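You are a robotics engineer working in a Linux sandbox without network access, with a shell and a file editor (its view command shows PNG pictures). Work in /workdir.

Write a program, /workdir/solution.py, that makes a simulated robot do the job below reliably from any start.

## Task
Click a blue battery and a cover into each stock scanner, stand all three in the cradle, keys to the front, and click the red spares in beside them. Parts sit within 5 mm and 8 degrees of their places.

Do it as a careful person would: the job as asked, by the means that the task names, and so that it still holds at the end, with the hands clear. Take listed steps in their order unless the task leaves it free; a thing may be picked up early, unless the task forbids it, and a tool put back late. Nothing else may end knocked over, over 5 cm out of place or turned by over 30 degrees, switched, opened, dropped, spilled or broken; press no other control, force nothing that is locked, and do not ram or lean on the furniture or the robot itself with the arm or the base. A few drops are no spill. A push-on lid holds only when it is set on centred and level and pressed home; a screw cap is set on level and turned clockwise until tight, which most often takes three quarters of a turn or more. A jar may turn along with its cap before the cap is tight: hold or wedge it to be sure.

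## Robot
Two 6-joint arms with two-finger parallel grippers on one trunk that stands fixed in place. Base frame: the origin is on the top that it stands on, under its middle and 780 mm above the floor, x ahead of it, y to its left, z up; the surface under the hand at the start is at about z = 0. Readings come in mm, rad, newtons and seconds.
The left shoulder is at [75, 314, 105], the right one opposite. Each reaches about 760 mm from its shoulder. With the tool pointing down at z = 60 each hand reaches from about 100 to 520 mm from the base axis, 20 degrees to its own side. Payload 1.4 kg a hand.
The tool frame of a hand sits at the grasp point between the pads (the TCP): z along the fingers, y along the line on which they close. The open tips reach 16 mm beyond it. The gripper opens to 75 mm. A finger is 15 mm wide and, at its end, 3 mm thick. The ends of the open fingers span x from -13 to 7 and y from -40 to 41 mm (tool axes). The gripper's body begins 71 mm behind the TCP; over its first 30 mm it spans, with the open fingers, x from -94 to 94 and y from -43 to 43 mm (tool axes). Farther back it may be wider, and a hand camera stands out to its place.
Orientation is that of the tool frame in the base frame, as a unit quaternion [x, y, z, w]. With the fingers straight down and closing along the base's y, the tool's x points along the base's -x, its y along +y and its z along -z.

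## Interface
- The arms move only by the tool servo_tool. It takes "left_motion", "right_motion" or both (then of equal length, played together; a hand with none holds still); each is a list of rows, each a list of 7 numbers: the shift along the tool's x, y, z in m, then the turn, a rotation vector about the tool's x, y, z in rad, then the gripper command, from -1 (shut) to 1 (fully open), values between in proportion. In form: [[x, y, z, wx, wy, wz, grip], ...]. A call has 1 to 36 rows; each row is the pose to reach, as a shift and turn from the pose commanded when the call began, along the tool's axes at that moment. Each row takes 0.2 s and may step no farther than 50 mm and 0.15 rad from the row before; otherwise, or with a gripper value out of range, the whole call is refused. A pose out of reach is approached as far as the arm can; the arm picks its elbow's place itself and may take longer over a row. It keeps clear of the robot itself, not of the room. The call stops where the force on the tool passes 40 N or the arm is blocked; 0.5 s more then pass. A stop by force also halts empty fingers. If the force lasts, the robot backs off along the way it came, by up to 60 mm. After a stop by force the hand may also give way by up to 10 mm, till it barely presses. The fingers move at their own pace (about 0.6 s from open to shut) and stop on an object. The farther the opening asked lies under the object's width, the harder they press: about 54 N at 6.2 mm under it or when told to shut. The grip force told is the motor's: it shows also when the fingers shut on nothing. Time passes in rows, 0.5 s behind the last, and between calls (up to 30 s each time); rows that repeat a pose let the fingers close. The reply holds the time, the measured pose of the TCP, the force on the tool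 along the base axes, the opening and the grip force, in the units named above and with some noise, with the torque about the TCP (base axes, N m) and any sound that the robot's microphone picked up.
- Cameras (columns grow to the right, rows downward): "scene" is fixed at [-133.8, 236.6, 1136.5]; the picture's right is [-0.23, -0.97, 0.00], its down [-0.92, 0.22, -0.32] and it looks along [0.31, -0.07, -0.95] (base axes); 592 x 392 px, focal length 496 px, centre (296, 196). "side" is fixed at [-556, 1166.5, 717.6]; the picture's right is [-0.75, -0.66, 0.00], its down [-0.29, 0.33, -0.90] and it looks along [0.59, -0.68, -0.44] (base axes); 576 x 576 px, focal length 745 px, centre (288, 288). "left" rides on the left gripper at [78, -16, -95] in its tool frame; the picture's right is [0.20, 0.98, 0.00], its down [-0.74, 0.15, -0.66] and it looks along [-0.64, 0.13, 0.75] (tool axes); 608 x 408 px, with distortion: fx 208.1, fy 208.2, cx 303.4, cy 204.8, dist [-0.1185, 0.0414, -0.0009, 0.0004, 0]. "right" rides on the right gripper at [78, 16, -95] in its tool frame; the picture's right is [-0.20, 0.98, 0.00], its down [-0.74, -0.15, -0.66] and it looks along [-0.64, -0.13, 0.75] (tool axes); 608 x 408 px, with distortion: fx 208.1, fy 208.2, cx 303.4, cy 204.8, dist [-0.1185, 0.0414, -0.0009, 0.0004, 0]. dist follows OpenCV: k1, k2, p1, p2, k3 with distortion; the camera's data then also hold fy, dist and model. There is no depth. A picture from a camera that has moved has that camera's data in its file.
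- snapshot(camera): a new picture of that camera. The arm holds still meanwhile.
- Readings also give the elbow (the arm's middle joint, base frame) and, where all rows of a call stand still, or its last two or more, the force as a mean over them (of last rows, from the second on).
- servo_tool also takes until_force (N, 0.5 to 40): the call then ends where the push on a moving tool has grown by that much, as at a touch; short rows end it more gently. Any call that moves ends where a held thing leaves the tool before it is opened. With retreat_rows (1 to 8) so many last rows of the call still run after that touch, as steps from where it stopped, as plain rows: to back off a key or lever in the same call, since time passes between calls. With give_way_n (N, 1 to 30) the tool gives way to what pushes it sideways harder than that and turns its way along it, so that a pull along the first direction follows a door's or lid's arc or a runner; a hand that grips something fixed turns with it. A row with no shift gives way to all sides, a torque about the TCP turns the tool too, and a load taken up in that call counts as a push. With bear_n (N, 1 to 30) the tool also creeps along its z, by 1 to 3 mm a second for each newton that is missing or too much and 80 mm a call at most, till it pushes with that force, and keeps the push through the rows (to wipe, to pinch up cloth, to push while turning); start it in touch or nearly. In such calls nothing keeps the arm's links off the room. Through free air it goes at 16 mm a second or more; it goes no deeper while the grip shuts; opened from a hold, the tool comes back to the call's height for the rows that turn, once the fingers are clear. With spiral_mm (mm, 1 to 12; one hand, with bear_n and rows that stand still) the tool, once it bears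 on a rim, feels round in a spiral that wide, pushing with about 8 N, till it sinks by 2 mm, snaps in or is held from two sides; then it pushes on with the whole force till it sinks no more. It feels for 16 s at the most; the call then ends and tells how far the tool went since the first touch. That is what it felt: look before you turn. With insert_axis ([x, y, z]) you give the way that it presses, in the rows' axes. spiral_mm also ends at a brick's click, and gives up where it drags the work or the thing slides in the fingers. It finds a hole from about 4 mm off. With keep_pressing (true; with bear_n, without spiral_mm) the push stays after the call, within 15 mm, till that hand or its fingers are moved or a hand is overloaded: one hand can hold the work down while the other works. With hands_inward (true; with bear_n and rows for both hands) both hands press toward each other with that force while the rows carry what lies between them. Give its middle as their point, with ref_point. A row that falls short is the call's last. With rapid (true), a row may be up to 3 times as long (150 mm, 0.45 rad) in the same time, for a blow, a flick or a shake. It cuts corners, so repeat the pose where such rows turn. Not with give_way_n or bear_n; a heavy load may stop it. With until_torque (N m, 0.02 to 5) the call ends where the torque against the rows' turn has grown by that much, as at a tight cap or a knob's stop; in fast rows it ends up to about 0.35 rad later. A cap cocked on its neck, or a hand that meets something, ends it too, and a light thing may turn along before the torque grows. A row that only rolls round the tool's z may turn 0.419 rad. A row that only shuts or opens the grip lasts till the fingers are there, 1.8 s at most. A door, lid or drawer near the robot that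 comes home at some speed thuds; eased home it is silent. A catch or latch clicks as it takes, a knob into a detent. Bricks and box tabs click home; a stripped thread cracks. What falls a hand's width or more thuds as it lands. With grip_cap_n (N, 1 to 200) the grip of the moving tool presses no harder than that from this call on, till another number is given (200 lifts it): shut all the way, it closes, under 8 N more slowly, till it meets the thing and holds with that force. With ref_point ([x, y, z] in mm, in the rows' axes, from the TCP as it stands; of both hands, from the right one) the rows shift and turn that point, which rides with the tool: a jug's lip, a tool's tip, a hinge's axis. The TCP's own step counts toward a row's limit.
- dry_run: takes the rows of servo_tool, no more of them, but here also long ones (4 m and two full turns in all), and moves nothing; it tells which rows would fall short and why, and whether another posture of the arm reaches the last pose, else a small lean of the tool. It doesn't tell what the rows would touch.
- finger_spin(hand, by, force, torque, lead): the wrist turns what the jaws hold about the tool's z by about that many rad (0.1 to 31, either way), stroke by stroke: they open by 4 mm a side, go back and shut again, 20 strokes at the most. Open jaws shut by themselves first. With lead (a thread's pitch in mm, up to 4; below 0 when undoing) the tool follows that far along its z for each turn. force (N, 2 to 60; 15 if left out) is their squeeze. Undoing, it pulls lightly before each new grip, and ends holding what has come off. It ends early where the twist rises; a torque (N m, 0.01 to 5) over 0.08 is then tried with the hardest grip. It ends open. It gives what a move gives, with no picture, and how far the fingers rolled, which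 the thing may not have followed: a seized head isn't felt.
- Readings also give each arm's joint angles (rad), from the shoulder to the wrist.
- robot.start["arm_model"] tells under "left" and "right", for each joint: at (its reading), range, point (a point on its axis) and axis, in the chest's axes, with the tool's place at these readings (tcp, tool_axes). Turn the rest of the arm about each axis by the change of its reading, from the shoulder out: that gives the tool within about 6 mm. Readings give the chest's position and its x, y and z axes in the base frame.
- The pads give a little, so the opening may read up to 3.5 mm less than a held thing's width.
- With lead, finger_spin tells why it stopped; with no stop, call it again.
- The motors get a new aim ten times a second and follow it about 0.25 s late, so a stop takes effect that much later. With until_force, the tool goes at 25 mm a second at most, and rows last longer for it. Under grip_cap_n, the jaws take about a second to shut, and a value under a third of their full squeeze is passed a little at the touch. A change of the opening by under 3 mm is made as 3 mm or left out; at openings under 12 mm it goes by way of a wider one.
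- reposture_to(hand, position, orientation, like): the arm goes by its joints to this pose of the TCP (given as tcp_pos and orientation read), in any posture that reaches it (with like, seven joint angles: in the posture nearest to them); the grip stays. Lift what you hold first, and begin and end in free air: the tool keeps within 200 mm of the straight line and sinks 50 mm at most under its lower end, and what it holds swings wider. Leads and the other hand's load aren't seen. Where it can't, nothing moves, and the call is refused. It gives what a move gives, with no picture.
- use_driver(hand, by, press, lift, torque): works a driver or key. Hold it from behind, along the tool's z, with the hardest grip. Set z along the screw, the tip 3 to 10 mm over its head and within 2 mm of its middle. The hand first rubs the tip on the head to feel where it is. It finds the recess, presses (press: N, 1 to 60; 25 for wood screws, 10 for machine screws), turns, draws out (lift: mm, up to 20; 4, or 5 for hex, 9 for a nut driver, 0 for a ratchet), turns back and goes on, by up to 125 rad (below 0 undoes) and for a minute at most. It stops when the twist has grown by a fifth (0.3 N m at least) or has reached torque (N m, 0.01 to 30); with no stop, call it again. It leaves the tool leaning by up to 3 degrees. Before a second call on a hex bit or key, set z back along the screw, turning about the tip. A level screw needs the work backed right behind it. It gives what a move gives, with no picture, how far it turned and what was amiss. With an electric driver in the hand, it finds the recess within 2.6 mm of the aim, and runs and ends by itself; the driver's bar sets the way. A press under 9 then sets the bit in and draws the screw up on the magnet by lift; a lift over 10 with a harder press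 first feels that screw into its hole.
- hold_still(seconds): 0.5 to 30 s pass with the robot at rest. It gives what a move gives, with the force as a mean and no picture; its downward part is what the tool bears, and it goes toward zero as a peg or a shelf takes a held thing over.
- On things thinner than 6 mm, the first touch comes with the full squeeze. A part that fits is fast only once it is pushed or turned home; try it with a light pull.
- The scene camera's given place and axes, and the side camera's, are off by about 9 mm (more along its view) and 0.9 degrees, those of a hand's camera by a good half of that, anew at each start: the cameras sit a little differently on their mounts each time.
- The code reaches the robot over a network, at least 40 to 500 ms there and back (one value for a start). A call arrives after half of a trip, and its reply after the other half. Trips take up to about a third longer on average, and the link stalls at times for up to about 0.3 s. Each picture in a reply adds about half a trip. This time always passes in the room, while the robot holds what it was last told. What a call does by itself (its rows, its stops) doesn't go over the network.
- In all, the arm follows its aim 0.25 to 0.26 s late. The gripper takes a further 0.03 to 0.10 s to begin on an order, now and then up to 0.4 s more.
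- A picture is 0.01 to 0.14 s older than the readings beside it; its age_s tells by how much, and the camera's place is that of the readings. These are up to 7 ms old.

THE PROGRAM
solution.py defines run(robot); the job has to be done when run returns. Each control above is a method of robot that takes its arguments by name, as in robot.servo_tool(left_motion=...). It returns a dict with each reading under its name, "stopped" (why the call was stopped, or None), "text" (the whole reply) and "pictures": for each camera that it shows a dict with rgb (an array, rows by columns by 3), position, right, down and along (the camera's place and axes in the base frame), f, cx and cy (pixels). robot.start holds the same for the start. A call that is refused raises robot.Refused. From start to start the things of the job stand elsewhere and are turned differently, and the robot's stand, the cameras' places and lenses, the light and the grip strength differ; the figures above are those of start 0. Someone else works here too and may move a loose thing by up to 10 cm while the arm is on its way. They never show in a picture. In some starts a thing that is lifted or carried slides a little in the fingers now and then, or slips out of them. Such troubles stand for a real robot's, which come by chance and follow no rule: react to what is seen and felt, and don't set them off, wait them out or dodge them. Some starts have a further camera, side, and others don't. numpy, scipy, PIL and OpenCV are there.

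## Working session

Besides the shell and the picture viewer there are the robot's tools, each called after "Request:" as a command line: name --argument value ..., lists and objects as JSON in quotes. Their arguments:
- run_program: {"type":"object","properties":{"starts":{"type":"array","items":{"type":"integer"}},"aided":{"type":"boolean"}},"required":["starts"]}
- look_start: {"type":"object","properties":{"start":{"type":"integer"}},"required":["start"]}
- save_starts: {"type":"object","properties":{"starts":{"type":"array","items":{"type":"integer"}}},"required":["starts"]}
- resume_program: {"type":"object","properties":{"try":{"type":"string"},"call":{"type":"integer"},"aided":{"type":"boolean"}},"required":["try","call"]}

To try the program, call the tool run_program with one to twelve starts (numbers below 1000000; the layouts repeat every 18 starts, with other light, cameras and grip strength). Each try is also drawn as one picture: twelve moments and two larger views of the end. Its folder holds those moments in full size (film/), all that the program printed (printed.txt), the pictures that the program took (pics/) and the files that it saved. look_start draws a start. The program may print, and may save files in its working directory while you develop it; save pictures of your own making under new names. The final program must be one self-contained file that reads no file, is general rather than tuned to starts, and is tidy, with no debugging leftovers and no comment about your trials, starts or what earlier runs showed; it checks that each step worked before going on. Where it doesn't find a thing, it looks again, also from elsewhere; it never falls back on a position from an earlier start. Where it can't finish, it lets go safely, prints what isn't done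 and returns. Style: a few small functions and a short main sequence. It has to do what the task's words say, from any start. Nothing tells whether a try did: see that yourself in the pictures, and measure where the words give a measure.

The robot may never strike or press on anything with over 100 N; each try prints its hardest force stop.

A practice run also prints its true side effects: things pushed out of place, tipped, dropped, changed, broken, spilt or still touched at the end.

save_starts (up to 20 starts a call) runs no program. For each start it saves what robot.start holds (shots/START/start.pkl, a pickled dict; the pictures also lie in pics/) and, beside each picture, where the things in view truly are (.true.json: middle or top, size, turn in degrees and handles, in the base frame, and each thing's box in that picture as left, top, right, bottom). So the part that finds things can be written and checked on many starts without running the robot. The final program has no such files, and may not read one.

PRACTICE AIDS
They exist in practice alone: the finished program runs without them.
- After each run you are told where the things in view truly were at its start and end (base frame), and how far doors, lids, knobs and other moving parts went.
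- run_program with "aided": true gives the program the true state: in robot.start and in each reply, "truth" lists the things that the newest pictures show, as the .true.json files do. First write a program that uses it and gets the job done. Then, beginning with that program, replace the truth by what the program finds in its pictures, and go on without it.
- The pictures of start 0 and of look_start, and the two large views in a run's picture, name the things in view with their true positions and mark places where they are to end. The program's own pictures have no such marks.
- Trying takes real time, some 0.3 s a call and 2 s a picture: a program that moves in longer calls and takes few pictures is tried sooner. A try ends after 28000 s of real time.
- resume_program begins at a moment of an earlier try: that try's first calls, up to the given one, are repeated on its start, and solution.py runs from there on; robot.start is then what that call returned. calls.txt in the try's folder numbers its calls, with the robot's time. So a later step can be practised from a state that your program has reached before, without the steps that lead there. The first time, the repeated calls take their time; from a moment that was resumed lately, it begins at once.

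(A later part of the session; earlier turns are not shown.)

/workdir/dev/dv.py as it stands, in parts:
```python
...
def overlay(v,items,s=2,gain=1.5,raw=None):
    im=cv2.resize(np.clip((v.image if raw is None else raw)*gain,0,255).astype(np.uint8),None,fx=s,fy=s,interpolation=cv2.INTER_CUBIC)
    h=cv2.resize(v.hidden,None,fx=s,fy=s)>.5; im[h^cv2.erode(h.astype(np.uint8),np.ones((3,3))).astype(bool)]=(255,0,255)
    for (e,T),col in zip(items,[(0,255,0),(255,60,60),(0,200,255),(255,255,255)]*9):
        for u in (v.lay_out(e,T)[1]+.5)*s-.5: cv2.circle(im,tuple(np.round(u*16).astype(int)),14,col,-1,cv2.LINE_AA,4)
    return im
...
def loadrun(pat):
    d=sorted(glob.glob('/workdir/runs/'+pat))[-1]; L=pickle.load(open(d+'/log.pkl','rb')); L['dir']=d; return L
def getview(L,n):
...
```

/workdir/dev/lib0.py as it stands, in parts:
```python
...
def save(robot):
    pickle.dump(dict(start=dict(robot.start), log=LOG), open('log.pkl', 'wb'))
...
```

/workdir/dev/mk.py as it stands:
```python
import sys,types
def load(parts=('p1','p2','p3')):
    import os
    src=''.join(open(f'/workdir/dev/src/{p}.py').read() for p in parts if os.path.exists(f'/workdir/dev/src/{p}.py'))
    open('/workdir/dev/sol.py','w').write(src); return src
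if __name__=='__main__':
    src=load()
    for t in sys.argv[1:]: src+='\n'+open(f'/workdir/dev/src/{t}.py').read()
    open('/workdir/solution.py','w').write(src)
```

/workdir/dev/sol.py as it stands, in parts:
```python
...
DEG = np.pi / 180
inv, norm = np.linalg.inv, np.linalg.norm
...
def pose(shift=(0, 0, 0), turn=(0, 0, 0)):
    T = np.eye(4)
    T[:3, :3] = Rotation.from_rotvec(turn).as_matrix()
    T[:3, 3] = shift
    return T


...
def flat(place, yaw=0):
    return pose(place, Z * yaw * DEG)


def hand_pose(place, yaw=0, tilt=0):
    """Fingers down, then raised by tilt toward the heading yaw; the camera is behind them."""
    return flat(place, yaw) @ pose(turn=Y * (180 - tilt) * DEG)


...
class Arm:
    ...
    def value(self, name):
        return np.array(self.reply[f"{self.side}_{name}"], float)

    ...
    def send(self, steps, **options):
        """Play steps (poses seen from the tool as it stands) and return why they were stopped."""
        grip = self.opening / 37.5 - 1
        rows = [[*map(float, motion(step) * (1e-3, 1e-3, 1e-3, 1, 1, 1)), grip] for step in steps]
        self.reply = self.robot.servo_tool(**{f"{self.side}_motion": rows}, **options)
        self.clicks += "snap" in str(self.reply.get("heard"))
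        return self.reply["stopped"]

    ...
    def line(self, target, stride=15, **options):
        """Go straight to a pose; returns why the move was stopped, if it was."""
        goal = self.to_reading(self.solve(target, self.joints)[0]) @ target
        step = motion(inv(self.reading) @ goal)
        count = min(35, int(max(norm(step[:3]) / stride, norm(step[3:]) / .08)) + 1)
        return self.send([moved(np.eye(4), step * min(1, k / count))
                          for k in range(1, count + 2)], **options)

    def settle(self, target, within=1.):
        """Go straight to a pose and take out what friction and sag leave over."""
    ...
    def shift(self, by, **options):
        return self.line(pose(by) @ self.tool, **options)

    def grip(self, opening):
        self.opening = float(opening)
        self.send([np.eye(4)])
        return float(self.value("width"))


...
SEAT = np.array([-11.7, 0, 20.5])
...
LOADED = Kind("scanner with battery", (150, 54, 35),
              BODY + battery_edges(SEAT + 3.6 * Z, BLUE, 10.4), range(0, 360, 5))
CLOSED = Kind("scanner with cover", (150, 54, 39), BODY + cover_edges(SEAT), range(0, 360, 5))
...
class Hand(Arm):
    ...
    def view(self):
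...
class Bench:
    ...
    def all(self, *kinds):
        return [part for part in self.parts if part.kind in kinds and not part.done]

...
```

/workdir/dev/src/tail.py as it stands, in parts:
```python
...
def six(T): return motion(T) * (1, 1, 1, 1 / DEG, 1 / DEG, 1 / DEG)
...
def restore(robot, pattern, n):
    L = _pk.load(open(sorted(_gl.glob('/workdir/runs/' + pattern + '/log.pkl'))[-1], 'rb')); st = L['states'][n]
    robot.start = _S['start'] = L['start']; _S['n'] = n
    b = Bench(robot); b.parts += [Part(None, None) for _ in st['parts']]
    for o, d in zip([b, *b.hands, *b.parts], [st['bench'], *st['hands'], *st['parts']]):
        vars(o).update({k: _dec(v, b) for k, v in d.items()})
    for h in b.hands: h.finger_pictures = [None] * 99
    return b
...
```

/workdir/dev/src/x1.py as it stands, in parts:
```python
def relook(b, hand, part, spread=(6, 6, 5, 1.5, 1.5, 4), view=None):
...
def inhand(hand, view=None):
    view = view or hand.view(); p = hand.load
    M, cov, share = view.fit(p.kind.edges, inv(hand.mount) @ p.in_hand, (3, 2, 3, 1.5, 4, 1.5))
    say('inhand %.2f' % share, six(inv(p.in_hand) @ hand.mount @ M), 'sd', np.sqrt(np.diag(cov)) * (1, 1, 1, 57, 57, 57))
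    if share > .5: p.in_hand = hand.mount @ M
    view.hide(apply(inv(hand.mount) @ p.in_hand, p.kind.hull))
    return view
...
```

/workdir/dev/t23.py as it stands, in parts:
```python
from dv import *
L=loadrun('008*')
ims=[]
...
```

```bash
cd /workdir; tail -n +38 runs/011_start6/dev.txt | cut -c1-330
```

```text
[59] look scanner True share 0.87 [249.6  -9.3  12.1 -91.4] moved [-1.3 -0.6  0.4  0.1] res [-0.   0.1 -0.   0.3 -0.2 -0. ] dq [-2.6 -0.5  0.8  1.1  1.4  2.8]
[61] rel [-0.1 -0.1  8.1 -0.1  0.2  0.3]
[62]     right t=110 {'until_force': 8} p [237.6, 19.9, 55.4] F [0.4, 0.0, 1.3] w 32.8 | stopped in row 2 (right hand): TOUCH
[62] rel [-0.4  0.5  0.4  0.1 -0.1  0. ]
[63] inhand 0.75 [-0.1  0.   0.1  0.1  0.1  0.1] sd [0.4 0.2 0.4 0.6 0.4 0.3]
[63] look scanner True share 0.97 [249.3  -9.   11.9 -91.4] moved [-0.3 -0.3 -0.2 -0. ] res [-0.   0.1 -0.1  0.4 -0.1 -0. ] dq [-2.6 -0.5  0.9  1.1  1.1  2.8]
[63] rel [-0.5  0.4  1.1  0.4 -0.3  0.1] [('scanner', [425.0, 535.0, 21.0], -88.0, 0), ('scanner', [423.0, 635.0, 21.0], -93.0, 0), ('scanner', [237.0, -4.0, 21.0], -180.0, 0), ('battery', [237.0, 7.0, 36.0], 0.0, 1), ('battery', [219.0, -240.0, 15.0], -94.0, 0), ('battery', [289.0, -153.0, 15.0], 94.0, 0), ('y cover', [381.0, -
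[70]     right t=118 {'until_force': 6} p [238.7, 19.6, 63.7] F [0.0, -1.6, 0.1] w 0.0 | stopped in row 2 (right hand): TOUCH
[70] touch [  0.3   0.1 -18.2   0.1  -0.2   0.1]
[71]     right t=120 {'bear_n': 14} p [238.6, 19.7, 60.5] F [-0.2, 0.8, 12.6] w 0.0 | heard: snap
[74] look scanner with battery True share 0.83 [248.2  -8.9  11.7 -91.3] moved [-0.  -1.1 -0.3  0.1] res [ 0.   0.1 -0.   0.4 -0.1 -0. ] dq [-2.7 -0.5  0.9  1.2  0.4  2.7]
[77] look cover True share 0.95 [ 378.1 -258.2    7.8   -1.8] moved [-1.   0.1 -0.1  0.1] res [ 0.1 -0.1 -0.1 -0.6 -0.3 -0. ] dq [-2.5 -0.5  0.7  1.  -0.3  3. ]
[79] look cover True share 0.96 [ 378.4 -257.6    7.6   -1.7] moved [ 0.3  0.6 -0.2  0.2] res [ 0.  -0.1 -0.  -0.4  0.1 -0. ] dq [-2.7 -0.5  0.7  1.  -0.4  2.9]
[81]     right t=135 {'until_force': 12} p [383.6, -245.4, 27.4] F [-0.3, 0.2, 0.2] w 63.8 | 
[83] look cover True share 0.83 [ 378.3 -257.1    7.7   -1.7] moved [-0.2  0.5  0.1 -0. ] res [ 0.  -0.1 -0.  -0.3 -0.1 -0. ] dq [-2.7 -0.5  0.6  1.  -0.5  2.8]
[84] width 46.8 58.8 vs plan [-1.3  0.8  0.1 -0.1  0.1  0.1]
[85] inhand 0.89 [-0.3 -1.2  0.2 -0.1 -0.  -0.5] sd [0.1 0.2 0.2 0.5 0.3 0.3]
[87] inhand 0.84 [ 0.  -0.1 -0.1 -0.1  0.1 -0. ] sd [0.1 0.2 0.2 0.5 0.2 0.3]
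[89] inhand 0.84 [ 0.1 -0.1 -0.1  0.1  0.3 -0.1] sd [0.2 0.2 0.2 0.5 0.2 0.3]
[89] look scanner with battery True share 1.00 [247.8  -8.4  12.2 -91.3] moved [-0.3 -0.6  0.4  0. ] res [-0.  -0.3  0.1 -1.3  0.  -0. ] dq [-2.6 -0.4  0.9  1.1  0.5  2.8]
[90] rel [-0.1 -0.2 22.3  0.   0.2  0.1]
[91] inhand 0.83 [ 0.2 -0.1 -0.1 -0.1 -0.2 -0.1] sd [0.2 0.2 0.2 0.6 0.3 0.3]
[91] look scanner with battery True share 0.91 [247.4  -8.4  12.  -91.3] moved [ 0.  -0.4 -0.2  0. ] res [-0.1  0.   0.1  0.1  0.4  0. ] dq [-2.6 -0.4  0.8  1.2  0.7  2.8]
[92] rel [ 0.   0.4 17.7  0.1 -0.3  0.1]
[93]     right t=150 {'until_force': 8} p [237.4, 21.6, 51.4] F [0.3, -0.2, 4.1] w 46.8 | 
[93] rel [ 0.2 -0.2 -1.7 -0.4  0.2  0.1]
[94] inhand 0.80 [-0.5  0.2  0.4  0.2  0.5  0.3] sd [0.2 0.2 0.2 0.5 0.2 0.3]
[94] look scanner with battery True share 1.00 [247.   -8.6  11.5 -91.4] moved [ 0.2 -0.3 -0.5 -0.1] res [-0.   0.2 -0.1  0.7  0.2 -0. ] dq [-2.6 -0.5  0.8  1.3  0.5  2.7]
[94] rel [-0.2  0.1 -0.1 -0.1  0.7  0.4] [('scanner', [425.0, 535.0, 21.0], -88.0, 0), ('scanner', [423.0, 635.0, 21.0], -93.0, 0), ('scanner', [237.0, -4.0, 21.0], -180.0, 0), ('battery', [237.0, 8.0, 35.0], 0.0, 0), ('battery', [219.0, -240.0, 15.0], -94.0, 0), ('battery', [289.0, -153.0, 15.0], 94.0, 0), ('y cover', [237.0, 8
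[103]     right t=160 {'until_force': 6} p [237.9, 20.2, 66.5] F [-0.3, -1.5, -0.8] w 0.0 | stopped in row 1 (right hand): TOUCH
[103] touch [ -0.3   0.2 -17.5  -0.2  -0.1   0.1]
[104]     right t=163 {'bear_n': 14} p [238.3, 20.2, 64.6] F [-0.1, 1.1, 13.0] w 0.0 | 
[105]     right t=166 {'bear_n': 22} p [238.2, 19.4, 63.4] F [0.3, 3.1, 23.1] w 0.0 | 
[106]     right t=168 {'bear_n': 30} p [237.1, 17.5, 59.8] F [-0.3, 3.7, 29.3] w 0.0 | 
[109] look scanner with cover True share 0.77 [247.8  -7.7  12.3 -91.2] moved [-1.   0.8  0.7  0.2] res [ 0.  -0.1 -0.  -0.2 -0.4  0. ] dq [-2.6 -0.6  0.8  1.   0.2  2.9]
[112] look scanner with cover True share 0.72 [248.6  -7.3  11.7 -91. ] moved [-0.4  0.8 -0.6  0.1] res [-0.  -0.1 -0.  -0.4  0.   0. ] dq [-2.5 -0.7  0.7  1.   0.7  2.9]
[115] look scanner with cover True share 0.66 [248.1  -7.   11.6 -90.9] moved [-0.2 -0.5 -0.1  0.1] res [-0.  -0.  -0.  -0.   0.1  0. ] dq [-2.6 -0.7  0.7  1.1  0.9  2.9]
[117]     right t=180 {'until_force': 12} p [238.8, -5.9, 27.9] F [0.1, 0.8, 4.8] w 67.8 | 
[119] lost 0.63
[119] look scanner with cover True share 0.63 [246.8  -6.   11.3 -91.4] moved [-1.  -1.4 -0.2 -0.5] res [-0.   0.2 -0.   0.7 -0.4 -0.1] dq [-2.8 -0.8  0.7  1.1  0.3  2.7]
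[120] width 53.5 59.4 vs plan [-0.6 -1.  -1.1  0.5 -0.2 -0.5]
[121] inhand 0.68 [ 0.3  1.8  0.4  0.1 -0.7  0. ] sd [0.1 0.1 0.1 0.3 0.1 0.1]
[123] inhand 0.69 [ 2.3 -0.5  1.9 -1.   1.2  0.3] sd [0.1 0.1 0.1 0.3 0.1 0.1]
[125] inhand 0.62 [ 0.  -0.4 -0.7 -1.2 -0.8  0. ] sd [0.1 0.2 0.1 0.3 0.2 0.1]
[128] keys 0.94 [ 2.4 -3.2 -1.4  0.1 -0.5 -0.7] [0.5 0.1 0.4 0.7 0.2 0.1] [('scanner', [425.0, 535.0, 21.0], -88.0, 0), ('scanner', [423.0, 635.0, 21.0], -93.0, 0), ('scanner', [212.0, 14.0, 128.0], -180.0, 63)]
[131] keys 0.97 [ 0.6  0.9  1.7 -0.  -0.1  0.2] [0.3 0.1 0.3 0.5 0.2 0.1] [('scanner', [425.0, 535.0, 21.0], -88.0, 0), ('scanner', [423.0, 635.0, 21.0], -93.0, 0), ('scanner', [212.0, 14.0, 128.0], -180.0, 63)]
[135] keys 0.98 [ 0.1  1.1  0.7 -0.   0.1 -0. ] [0.2 0.1 0.3 0.5 0.2 0.1] [('scanner', [425.0, 535.0, 21.0], -88.0, 0), ('scanner', [423.0, 635.0, 21.0], -93.0, 0), ('scanner', [212.0, 14.0, 128.0], -180.0, 63)]
[141] keys 0.92 [-0.7  0.9  0.7 -0.1  0.1  0. ] [0.2 0.1 0.2 0.5 0.2 0.1] [('scanner', [425.0, 535.0, 21.0], -88.0, 0), ('scanner', [423.0, 635.0, 21.0], -93.0, 0), ('scanner', [213.0, 14.0, 128.0], -180.0, 63)]
[144] width 53.5
[147] inhand 0.96 [ 0.4  0.4  0.2  0.1 -0.1  0. ] sd [0.2 0.1 0.3 0.6 0.2 0.1]
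[150] inhand 0.87 [ 0.2  0.4  0.5  0.1  0.4 -0.1] sd [0.2 0.1 0.3 0.6 0.2 0.1]
[150] look cradle True share 0.85 [258.5 263.3   6.1  -1.4] moved [ 1.2 -1.3 -0.5  0.1] res [-0.   0.1 -0.   0.3  0.1  0. ] dq [ 1.  -0.3 -0.4 -3.2 -1.2  1.5]
[152] rel [-41.7   0.2  -0.5  -0.    0.1   0.2] [('scanner', [425.0, 535.0, 21.0], -88.0, 0), ('scanner', [423.0, 635.0, 21.0], -93.0, 0), ('scanner', [246.0, 406.0, 149.0], -91.0, 90)]
[153] inhand 0.98 [ 5.8 -0.   0.2 -0.3 -2.   0.3] sd [0.2 0.1 0.3 0.5 0.2 0.1]
[153] look cradle True share 0.85 [258.8 262.9   6.   -1.4] moved [ 0.3 -0.4 -0.   0. ] res [-0.   0.   0.   0.2  0.   0. ] dq [ 0.9 -0.2 -0.4 -3.1 -1.4  1.6]
[156] rel [-38.    0.4  -0.7  -0.1   0.1   0.1] [('scanner', [425.0, 535.0, 21.0], -88.0, 0), ('scanner', [423.0, 635.0, 21.0], -93.0, 0), ('scanner', [245.0, 405.0, 135.0], -90.0, 90)]
[157]     left t=238 {'until_force': 8} p [247.1, 398.4, 150.1] F [-0.3, 0.6, -0.8] w 53.5 | stopped in row 5 (left hand): TOUCH
[157] rel [ 3.5  0.1  1.  -0.1 -0.3  0.2]
[158] inhand 0.57 [-2.2 -0.2  2.3  0.9 -8.  -1. ] sd [0.4 0.1 0.4 0.5 0.2 0.1]
[158] look cradle True share 0.81 [259.1 262.5   6.2  -1.5] moved [ 0.3 -0.4  0.1 -0.1] res [-0.   0.   0.   0.1  0.1  0. ] dq [ 0.9 -0.2 -0.4 -3.2 -1.4  1.6]
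[158] rel [ 1.5  0.4  3.2  0.8 -8.3 -0.8] [('scanner', [425.0, 535.0, 21.0], -88.0, 0), ('scanner', [423.0, 635.0, 21.0], -93.0, 0), ('scanner', [246.0, 406.0, 95.0], -90.0, 91)]
[159]     left t=241 {'bear_n': 20, 'insert_axis': [np.float64(0.3172956414766587), np.float64(4.216678698886334e-05), np.float64(0.9483266705739519)]} p [245.7, 397.9, 147.6] F [-2.6, 0.3, 20.0] w 53.5 | 
[159] rel [ 4.   0.   2.1  0.6 -8.6 -0.7]
[160] inhand 0.57 [-0.2 -0.1  0.   0.1 -0.2 -0.1] sd [0.4 0.1 0.4 0.5 0.2 0.1]
[160] look cradle True share 0.81 [259.6 262.6   5.4  -1.5] moved [ 0.5  0.1 -0.8 -0.1] res [ 0.  -0.1 -0.1 -0.1  0.2 -0. ] dq [ 0.9 -0.3 -0.5 -3.3 -1.5  1.5]
[160] rel [ 2.2  0.   2.7  0.8 -9.1 -0.7] [('scanner', [425.0, 535.0, 21.0], -88.0, 0), ('scanner', [423.0, 635.0, 21.0], -93.0, 0), ('scanner', [245.0, 405.0, 95.0], -90.0, 90)]
[164] [('scanner', [425.0, 535.0, 21.0], -88.0, 0), ('scanner', [423.0, 635.0, 21.0], -93.0, 0), ('scanner', [245.0, 405.0, 95.0], -90.0, 90)]
[164] cpu 18.066635793
```

View /workdir/runs/011_start6/film.png

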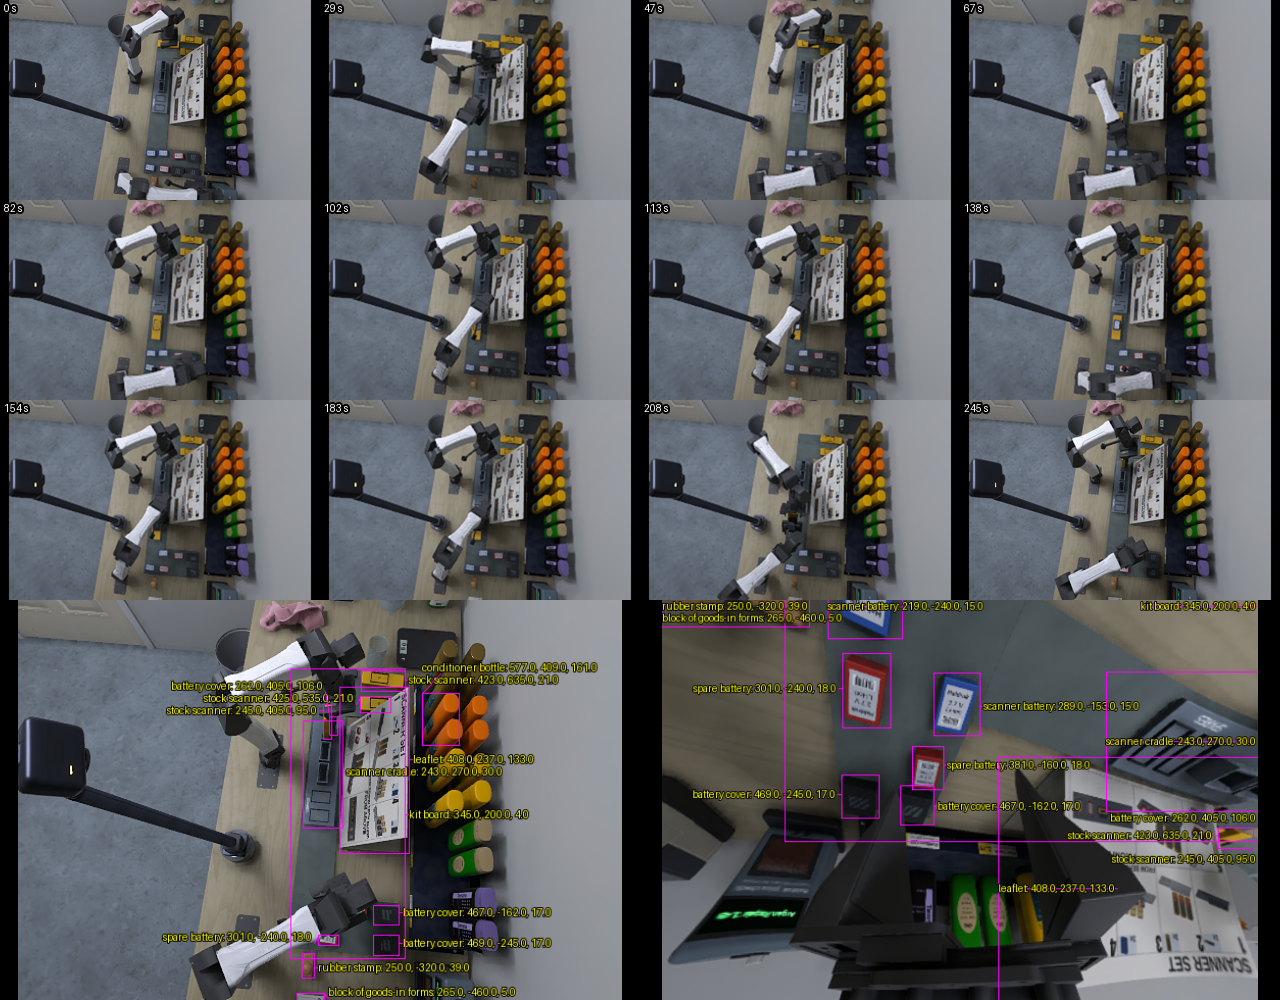

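```bash
cd /workdir/dev; cat > t25.py <<'E'
from dv import *
import sys
L=loadrun(sys.argv[1]); ns=[int(x) for x in sys.argv[2:]]
ims=[]
for n in ns:
    v=getview(L,n); items=[]
    for e in L['log']:
        if e['name']=='fit' and e['pic'][0]==n and e['share']>.4:
            items.append(((globals()[e['kind']].edges if e['kind'] in globals() else BODY_E) if e['kind'] else e['edges'],e['T']))
    ims.append(overlay(v,items,s=1.5,gain=1.4,raw=v.raw.astype(float)))
while len(ims)%2: ims.append(ims[0]*0)
Image.fromarray(np.vstack([np.hstack(ims[i:i+2]) for i in range(0,len(ims),2)])).save('/tmp/a.png')
E
sed -i 's/^L=loadrun/BODY_E=np.array(BODY,EDGE)\nL=loadrun/' t25.py; rm -f /tmp/a.png; python3 t25.py '011*' 128 141 150 153 158 164; grep -n "heard" ../runs/011_start6/dev.txt | cut -c1-150; python3 - <<'E'
from dv import *
L=loadrun('011*')
for e in L['log']:
    if e['n'] in (89,94,109,158,160,164) and e['name']=='snapshot':
        print(e['n'],[(t['name'],t['centre'],t['foot_top_z'],t.get('tilt'),t['yaw']) for t in e['truth'] if abs(t['centre'][1])<20 or abs(t['centre'][1]-405)<20])
E
```

```text
47:[71]     right t=120 {'bear_n': 14} p [238.6, 19.7, 60.5] F [-0.2, 0.8, 12.6] w 0.0 | heard: snap
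89 [('stock scanner', [237.0, -4.0, 21.0], [8.0, 33.0], 0, -180.0), ('scanner battery', [237.0, 8.0, 35.0], [28.0, 42.0], 0, 0.0), ('battery cover', [241.0, 5.0, 83.0], [74.0, 93.0], 1, 0.0), ('conditioner bottle', [577.0, 409.0, 161.0], [55.0, 268.0], 0, -90.0)]
94 [('stock scanner', [237.0, -4.0, 21.0], [8.0, 33.0], 0, -180.0), ('scanner battery', [237.0, 8.0, 35.0], [28.0, 42.0], 0, 0.0), ('battery cover', [237.0, 8.0, 37.0], [28.0, 47.0], 1, 1.0), ('conditioner bottle', [577.0, 409.0, 161.0], [55.0, 268.0], 0, -90.0)]
109 [('stock scanner', [237.0, -5.0, 21.0], [8.0, 33.0], 0, -180.0), ('scanner battery', [237.0, 7.0, 35.0], [28.0, 42.0], 0, 0.0), ('battery cover', [237.0, 7.0, 37.0], [28.0, 46.0], 0, 1.0), ('conditioner bottle', [577.0, 409.0, 161.0], [55.0, 268.0], 0, -90.0)]
158 [('stock scanner', [246.0, 406.0, 95.0], [20.0, 170.0], 91, -90.0), ('scanner battery', [261.0, 406.0, 107.0], [79.0, 135.0], 91, 90.0), ('battery cover', [263.0, 406.0, 106.0], [71.0, 141.0], 91, 90.0), ('conditioner bottle', [577.0, 409.0, 161.0], [55.0, 268.0], 0, -90.0)]
160 [('stock scanner', [245.0, 405.0, 95.0], [20.0, 171.0], 90, -90.0), ('scanner battery', [260.0, 405.0, 107.0], [79.0, 135.0], 90, 90.0), ('battery cover', [262.0, 406.0, 107.0], [71.0, 142.0], 90, 90.0), ('conditioner bottle', [577.0, 409.0, 161.0], [55.0, 268.0], 0, -90.0)]
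164 [('stock scanner', [245.0, 405.0, 95.0], [20.0, 170.0], 90, -90.0), ('scanner battery', [259.0, 405.0, 107.0], [79.0, 135.0], 90, 90.0), ('battery cover', [262.0, 405.0, 106.0], [71.0, 141.0], 91, 90.0), ('conditioner bottle', [577.0, 409.0, 161.0], [55.0, 268.0], 0, -90.0)]
```

View /tmp/a.png

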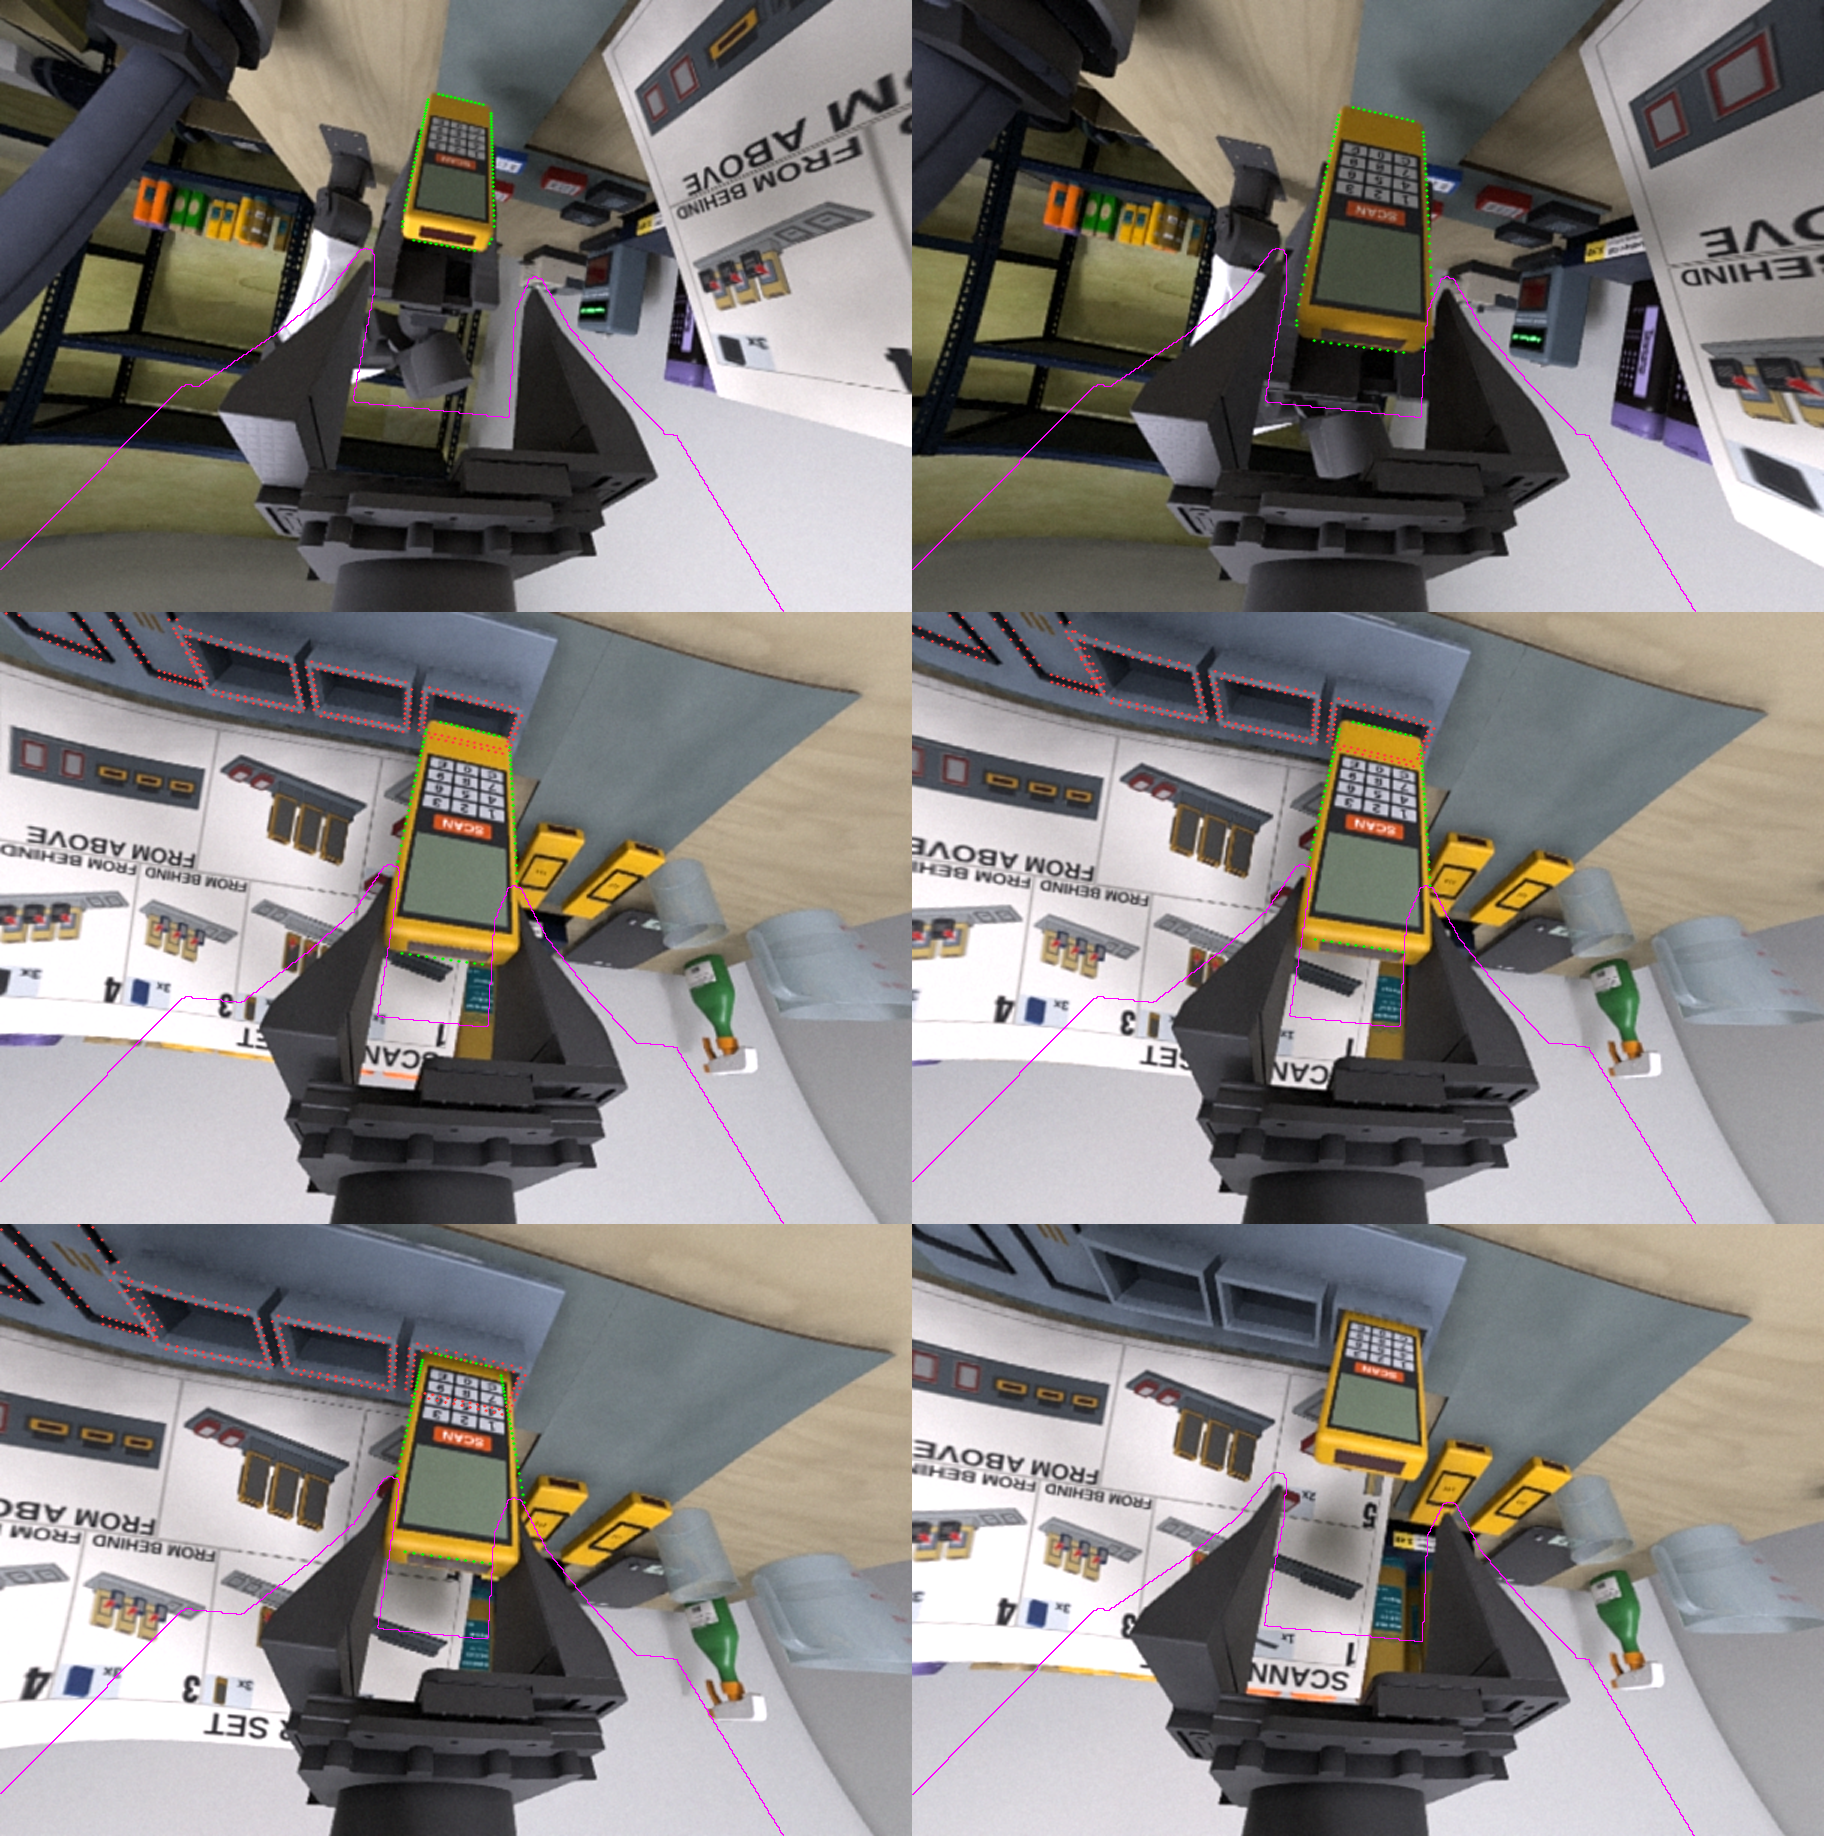

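```bash
cd /workdir/dev; cat > src/x2.py <<'E'
def tr(): return [(t['name'][-7:], t['centre'], t['foot_top_z'], t.get('tilt'), t['yaw']) for t in _S['truth'] if abs(t['centre'][1]) < 30]
def run(robot):
    b = restore(robot, '011*', 109); L, R = b.hands
    s = b.all(CLOSED)[0]
    G = s.pose @ flat(SEAT, 180) @ hand_pose((0, 0, 21))
    R.grip(64); R.settle(G); print(R.grip(0)); R.view(); print(tr())
    R.shift(10 * Z); R.view(); print(tr())
    R.shift(15 * Z); R.view(); print(tr())
    R.line(pose(-5 * Z) @ G, until_force=4, stride=3); R.view(); print(R.reply.get('heard'), R.value('ft_force'), tr())
    for n in (8, 15, 25):
        R.send([np.eye(4)] * 10, bear_n=n); R.view(); print(n, R.reply.get('heard'), tr())
E
python3 mk.py x1 x2 tail
```

```text
(no output)
```

Request:
resume_program --try "011_start6" --call 109 --aided true

```text
start 6: the program ran to its end; ended at 191 s after 18 calls; force stops 0; side effects: cover is still touched; picture: runs/012_start6/film.png
truly, at the start (base frame, mm): stock scanner middle [425.0, 535.0, 21.0], turned -88.0 degrees; stock scanner middle [423.0, 635.0, 21.0], turned -93.0 degrees; stock scanner middle [263.0, 585.0, 21.0], turned -89.0 degrees; scanner battery middle [217.0, -160.0, 15.0], turned -87.0 degrees; scanner battery middle [219.0, -240.0, 15.0], turned -94.0 degrees; scanner battery middle [289.0, -153.0, 15.0], turned 94.0 degrees; spare battery middle [301.0, -240.0, 18.0], turned -92.0 degrees; spare battery middle [381.0, -160.0, 18.0], turned -85.0 degrees; battery cover middle [381.0, -245.0, 17.0], turned -90.0 degrees; battery cover middle [467.0, -162.0, 17.0], turned -90.0 degrees; battery cover middle [469.0, -245.0, 17.0], turned -90.0 degrees; rubber stamp middle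 [250.0, -320.0, 39.0], turned -90.0 degrees; price checker middle [612.0, -345.0, 104.0], turned -90.0 degrees; block of goods-in forms middle [265.0, -460.0, 5.0], turned -90.0 degrees; scanner cradle middle [243.0, 270.0, 30.0], turned -90.0 degrees; shampoo bottle middle [655.0, -181.0, 160.0], turned -88.0 degrees
truly, at the end (base frame, mm): stock scanner middle [425.0, 535.0, 21.0], turned -88.0 degrees; stock scanner middle [423.0, 635.0, 21.0], turned -93.0 degrees; stock scanner middle [238.0, -6.0, 20.0], turned -180.0 degrees; scanner battery middle [219.0, -240.0, 15.0], turned -94.0 degrees; scanner battery middle [289.0, -153.0, 15.0], turned 94.0 degrees; spare battery middle [301.0, -240.0, 18.0], turned -92.0 degrees; spare battery middle [381.0, -160.0, 18.0], turned -85.0 degrees; battery cover middle [238.0, 6.0, 37.0], turned 0.0 degrees; battery cover middle [467.0, -162.0, 17.0], turned -90.0 degrees; battery cover middle [469.0, -245.0, 17.0], turned -90.0 degrees; scanner cradle middle [243.0, 270.0, 30.0], turned -90.0 degrees; kit board middle [345.0, 200.0, 4.0], turned -90.0 degrees; leaflet middle [408.0, 237.0, 133.0], turned -89.0 degrees; rubber stamp middle [250.0, -320.0, 39.0], turned -90.0 degrees; conditioner bottle middle [577.0, 409.0, 161.0], turned -90.0 degrees; flip lid middle [584.0, 131.0, 60.0], turned to 0.0 degrees (shut 0.0, open 165.0)
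truly, parts that move: flip lid turns from 0 (shut) to 165 (open) degrees: 0 at the start, 0 to 0 on the way, 0 at the end
46.8
[('scanner', [239.0, -5.0, 21.0], [8.0, 33.0], 0, -180.0), ('battery', [239.0, 7.0, 35.0], [28.0, 42.0], 0, 0.0), ('y cover', [239.0, 7.0, 37.0], [28.0, 47.0], 0, 0.0)]
[('scanner', [239.0, -5.0, 21.0], [8.0, 33.0], 0, -180.0), ('battery', [239.0, 7.0, 35.0], [28.0, 42.0], 0, 0.0), ('y cover', [239.0, 7.0, 45.0], [35.0, 54.0], 1, 0.0)]
[('scanner', [239.0, -5.0, 21.0], [8.0, 33.0], 0, -180.0), ('battery', [239.0, 7.0, 35.0], [28.0, 42.0], 0, 0.0), ('y cover', [240.0, 8.0, 60.0], [51.0, 69.0], 0, 0.0)]
None [-1.2  0.4 -0.3] [('scanner', [239.0, -5.0, 21.0], [8.0, 33.0], 0, -180.0), ('battery', [239.0, 7.0, 35.0], [28.0, 42.0], 0, 0.0), ('y cover', [238.0, 6.0, 38.0], [29.0, 47.0], 0, 0.0)]
8 None [('scanner', [239.0, -5.0, 21.0], [8.0, 33.0], 0, -180.0), ('battery', [239.0, 7.0, 35.0], [28.0, 42.0], 0, 0.0), ('y cover', [238.0, 6.0, 37.0], [28.0, 46.0], 0, 0.0)]
15 None [('scanner', [239.0, -5.0, 20.0], [8.0, 33.0], 0, -180.0), ('battery', [239.0, 7.0, 35.0], [28.0, 42.0], 0, 0.0), ('y cover', [238.0, 6.0, 37.0], [28.0, 46.0], 0, 0.0)]
25 None [('scanner', [238.0, -6.0, 20.0], [8.0, 33.0], 0, -180.0), ('battery', [238.0, 6.0, 35.0], [28.0, 42.0], 0, 0.0), ('y cover', [238.0, 6.0, 37.0], [28.0, 46.0], 0, 0.0)]
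```

```bash
cd /workdir/dev; cat > src/x2.py <<'E'
def tr(): return [(t['centre'], t['foot_top_z'], t.get('tilt'), t['yaw']) for t in _S['truth'] if abs(t['centre'][1]) < 30]
def run(robot):
    b = restore(robot, '011*', 92); L, R = b.hands
    s = b.all(LOADED)[0]; p = R.load
    seat = lambda: s.pose @ flat(SEAT, 180)
    rel = lambda: six(inv(seat()) @ R.tool @ p.in_hand)
    for dx, dy in ((0, 0), (-1, 0), (1, 0), (0, 1), (0, -1)):
        relook(b, R, s, view=inhand(R))
        R.settle(seat() @ pose((dx, dy, 6)) @ inv(p.in_hand), .4)
        R.send([np.eye(4)] * 12, bear_n=4); relook(b, R, s, view=inhand(R)); print(dx, dy, rel(), R.reply.get('heard'), tr())
        R.send([np.eye(4)] * 12, bear_n=28); relook(b, R, s, view=inhand(R)); print('   ', rel(), R.reply.get('heard'), tr())
        if R.reply.get('heard'): break
        R.shift(25 * Z); R.settle(seat() @ pose((0, 0, 16)) @ inv(p.in_hand))
E
python3 mk.py x1 x2 tail
```

```text
(no output)
```

Request:
resume_program --try "011_start6" --call 92 --aided true

```text
start 6: the program ran to its end; ended at 217 s after 59 calls; force stops 0; side effects: cover is still touched; picture: runs/013_start6/film.png
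truly, at the start (base frame, mm): stock scanner middle [425.0, 535.0, 21.0], turned -88.0 degrees; stock scanner middle [423.0, 635.0, 21.0], turned -93.0 degrees; stock scanner middle [263.0, 585.0, 21.0], turned -89.0 degrees; scanner battery middle [217.0, -160.0, 15.0], turned -87.0 degrees; scanner battery middle [219.0, -240.0, 15.0], turned -94.0 degrees; scanner battery middle [289.0, -153.0, 15.0], turned 94.0 degrees; spare battery middle [301.0, -240.0, 18.0], turned -92.0 degrees; spare battery middle [381.0, -160.0, 18.0], turned -85.0 degrees; battery cover middle [381.0, -245.0, 17.0], turned -90.0 degrees; battery cover middle [467.0, -162.0, 17.0], turned -90.0 degrees; battery cover middle [469.0, -245.0, 17.0], turned -90.0 degrees; rubber stamp middle [250.0, -320.0, 39.0], turned -90.0 degrees; price checker middle [612.0, -345.0, 104.0], turned -90.0 degrees; block of goods-in forms middle [265.0, -460.0, 5.0], turned -90.0 degrees; scanner cradle middle [243.0, 270.0, 30.0], turned -90.0 degrees; shampoo bottle middle [655.0, -181.0, 160.0], turned -88.0 degrees
truly, at the end (base frame, mm): stock scanner middle [425.0, 535.0, 21.0], turned -88.0 degrees; stock scanner middle [423.0, 635.0, 21.0], turned -93.0 degrees; stock scanner middle [238.0, -5.0, 21.0], turned -180.0 degrees; scanner battery middle [219.0, -240.0, 15.0], turned -94.0 degrees; scanner battery middle [289.0, -153.0, 15.0], turned 94.0 degrees; spare battery middle [301.0, -240.0, 18.0], turned -92.0 degrees; spare battery middle [381.0, -160.0, 18.0], turned -85.0 degrees; battery cover middle [237.0, 5.0, 50.0], turned 0.0 degrees; battery cover middle [467.0, -162.0, 17.0], turned -90.0 degrees; battery cover middle [469.0, -245.0, 17.0], turned -90.0 degrees; scanner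 cradle middle [243.0, 270.0, 30.0], turned -90.0 degrees; kit board middle [345.0, 200.0, 4.0], turned -90.0 degrees; leaflet middle [408.0, 237.0, 133.0], turned -89.0 degrees; rubber stamp middle [250.0, -320.0, 39.0], turned -90.0 degrees; conditioner bottle middle [577.0, 409.0, 161.0], turned -90.0 degrees; flip lid middle [584.0, 131.0, 60.0], turned to 0.0 degrees (shut 0.0, open 165.0)
truly, parts that move: flip lid turns from 0 (shut) to 165 (open) degrees: 0 at the start, 0 to 0 on the way, 0 at the end
0 0 [-0.2  0.1 -0.2 -0.4  0.6  0.2] None [([237.0, -4.0, 21.0], [8.0, 33.0], 0, -180.0), ([237.0, 8.0, 35.0], [28.0, 42.0], 0, 0.0), ([237.0, 8.0, 38.0], [28.0, 48.0], 2, 0.0)]
    [-0.2  0.2 -0.9 -0.5  1.3  0.5] None [([237.0, -5.0, 20.0], [8.0, 33.0], 0, -180.0), ([237.0, 7.0, 35.0], [28.0, 42.0], 0, 0.0), ([237.0, 8.0, 37.0], [28.0, 46.0], 0, 1.0)]
-1 0 [-0.9 -0.6 -0.6 -0.   0.7  0.2] None [([237.0, -5.0, 21.0], [8.0, 33.0], 0, -180.0), ([237.0, 7.0, 35.0], [28.0, 42.0], 0, 0.0), ([238.0, 7.0, 38.0], [28.0, 48.0], 1, 0.0)]
    [-1.1 -0.8 -3.3 -0.8  2.5  0.1] None [([237.0, -5.0, 20.0], [8.0, 33.0], 0, -180.0), ([237.0, 7.0, 35.0], [28.0, 42.0], 0, 0.0), ([238.0, 7.0, 37.0], [28.0, 46.0], 0, 0.0)]
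1 0 [-0.3 -0.4  0.3  0.4 -0.1  0.5] None [([237.0, -5.0, 21.0], [8.0, 33.0], 0, -180.0), ([237.0, 7.0, 35.0], [28.0, 42.0], 0, 0.0), ([238.0, 7.0, 39.0], [28.0, 49.0], 2, 1.0)]
    [-0.4 -0.5 -1.4 -0.2  2.   0.6] None [([238.0, -5.0, 20.0], [8.0, 33.0], 0, -180.0), ([238.0, 7.0, 35.0], [28.0, 42.0], 0, 0.0), ([238.0, 7.0, 37.0], [28.0, 46.0], 0, 1.0)]
0 1 [-0.1  0.3  0.2  0.1  0.  -0.1] None [([238.0, -5.0, 21.0], [8.0, 33.0], 0, -180.0), ([238.0, 7.0, 35.0], [28.0, 42.0], 0, 0.0), ([237.0, 7.0, 38.0], [28.0, 48.0], 1, 0.0)]
    [-0.1  0.1 -2.8 -0.5  1.8 -0.3] None [([238.0, -5.0, 20.0], [8.0, 33.0], 0, -180.0), ([238.0, 7.0, 35.0], [28.0, 42.0], 0, 0.0), ([237.0, 7.0, 37.0], [28.0, 46.0], 0, 0.0)]
0 -1 [-0.3 -0.5  0.4  0.7 -0.1  0.5] None [([238.0, -5.0, 21.0], [8.0, 33.0], 0, -180.0), ([238.0, 7.0, 35.0], [28.0, 42.0], 0, 0.0), ([238.0, 6.0, 38.0], [28.0, 49.0], 2, 1.0)]
    [-1.  -0.3 -2.4 -0.   2.   0.9] None [([238.0, -5.0, 20.0], [8.0, 33.0], 0, -180.0), ([238.0, 7.0, 35.0], [28.0, 42.0], 0, 0.0), ([238.0, 7.0, 37.0], [28.0, 46.0], 0, 1.0)]
```

```bash
cd /workdir; cat > solution.py <<'E'
import numpy as np
def run(robot):
    def show(tag, r):
        s = robot.snapshot(camera='right')
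        print(tag, r['right_tcp_pos'], r['right_ft_force'], r.get('heard'), r['stopped'] and r['stopped'][:60], [(t['name'][-7:], t['centre'], t['foot_top_z'], t.get('tilt'), t['yaw']) for t in s['truth'] if abs(t['centre'][1]) < 30])
    row = lambda x=0, z=0, g=-1, wy=0: [x/1e3, 0, z/1e3, 0, wy, 0, g]
    show('lift', robot.servo_tool(right_motion=[row(z=-10), row(z=-20), row(z=-30), row(z=-40)]))
    show('lift', robot.servo_tool(right_motion=[row(z=-10), row(z=-20), row(z=-30), row(z=-30)]))
E
```

```text
(no output)
```

Request:
resume_program --try "008_start6" --call 108 --aided true

```text
start 6: the program ran to its end; ended at 166 s after 4 calls; force stops 0; side effects: cover is still touched; picture: runs/014_start6/film.png
truly, at the start (base frame, mm): stock scanner middle [425.0, 535.0, 21.0], turned -88.0 degrees; stock scanner middle [423.0, 635.0, 21.0], turned -93.0 degrees; stock scanner middle [263.0, 585.0, 21.0], turned -89.0 degrees; scanner battery middle [217.0, -160.0, 15.0], turned -87.0 degrees; scanner battery middle [219.0, -240.0, 15.0], turned -94.0 degrees; scanner battery middle [289.0, -153.0, 15.0], turned 94.0 degrees; spare battery middle [301.0, -240.0, 18.0], turned -92.0 degrees; spare battery middle [381.0, -160.0, 18.0], turned -85.0 degrees; battery cover middle [381.0, -245.0, 17.0], turned -90.0 degrees; battery cover middle [467.0, -162.0, 17.0], turned -90.0 degrees; battery cover middle [469.0, -245.0, 17.0], turned -90.0 degrees; rubber stamp middle [250.0, -320.0, 39.0], turned -90.0 degrees; price checker middle [612.0, -345.0, 104.0], turned -90.0 degrees; block of goods-in forms middle [265.0, -460.0, 5.0], turned -90.0 degrees; scanner cradle middle [243.0, 270.0, 30.0], turned -90.0 degrees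; shampoo bottle middle [655.0, -181.0, 160.0], turned -88.0 degrees
truly, at the end (base frame, mm): stock scanner middle [425.0, 535.0, 21.0], turned -88.0 degrees; stock scanner middle [423.0, 635.0, 21.0], turned -93.0 degrees; stock scanner middle [239.0, -4.0, 71.0], turned 180.0 degrees; scanner battery middle [239.0, 8.0, 87.0], turned -1.0 degrees; scanner battery middle [219.0, -240.0, 15.0], turned -94.0 degrees; scanner battery middle [289.0, -153.0, 15.0], turned 94.0 degrees; spare battery middle [301.0, -240.0, 18.0], turned -92.0 degrees; spare battery middle [381.0, -160.0, 18.0], turned -85.0 degrees; battery cover middle [239.0, 8.0, 88.0], turned 0.0 degrees; battery cover middle [467.0, -162.0, 17.0], turned -90.0 degrees; battery cover middle [469.0, -245.0, 17.0], turned -90.0 degrees; scanner cradle middle [243.0, 270.0, 30.0], turned -90.0 degrees; kit board middle [345.0, 200.0, 4.0], turned -90.0 degrees; leaflet middle [408.0, 237.0, 133.0], turned -89.0 degrees; rubber stamp middle [250.0, -320.0, 39.0], turned -90.0 degrees; conditioner bottle middle [577.0, 409.0, 161.0], turned -90.0 degrees
lift [239.3, 19.4, 68.9] [-0.7, 0.0, -2.5] None None [('scanner', [238.0, -4.0, 40.0], [27.0, 54.0], 1, 180.0), ('battery', [239.0, 8.0, 56.0], [48.0, 63.0], 1, -1.0), ('y cover', [239.0, 8.0, 57.0], [47.0, 66.0], 1, 0.0)]
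lift [239.5, 19.2, 100.0] [0.7, 0.4, -1.5] None None [('scanner', [239.0, -4.0, 71.0], [58.0, 85.0], 1, 180.0), ('battery', [239.0, 8.0, 87.0], [80.0, 94.0], 1, -1.0), ('y cover', [239.0, 8.0, 88.0], [79.0, 97.0], 1, 0.0)]
```

```bash
cd /workdir/dev; cat > src/x2.py <<'E'
def tr(): return [(t['centre'], t['foot_top_z'], t.get('tilt'), t['yaw']) for t in _S['truth'] if abs(t['centre'][1]) < 30]
def run(robot):
    b = restore(robot, '011*', 92); L, R = b.hands
    s = b.all(LOADED)[0]; p = R.load
    seat = lambda: s.pose @ flat(SEAT, 180)
    rel = lambda: six(inv(seat()) @ R.tool @ p.in_hand)
    for ty in (1.5, 2.5):
        R.settle(seat() @ pose((0, 0, 6), Y * ty * DEG) @ inv(p.in_hand), .4); R.view(); print('hover', tr()[2:])
        for n in (4, 12, 20, 30):
            R.send([np.eye(4)] * 12, bear_n=n); h = R.reply.get('heard'); R.view(); print(ty, n, R.value('ft_force'), h, tr()[2:])
            if h: return
        R.send([pose(k * Z) for k in (1, 2, 3, 3, 3, 3)]); h = R.reply.get('heard'); R.view(); print('more', R.value('ft_force'), h, tr()[2:])
        if h: return
        R.shift(25 * Z); R.settle(seat() @ pose((0, 0, 16)) @ inv(p.in_hand))
E
python3 mk.py x1 x2 tail
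```

```text
(no output)
```

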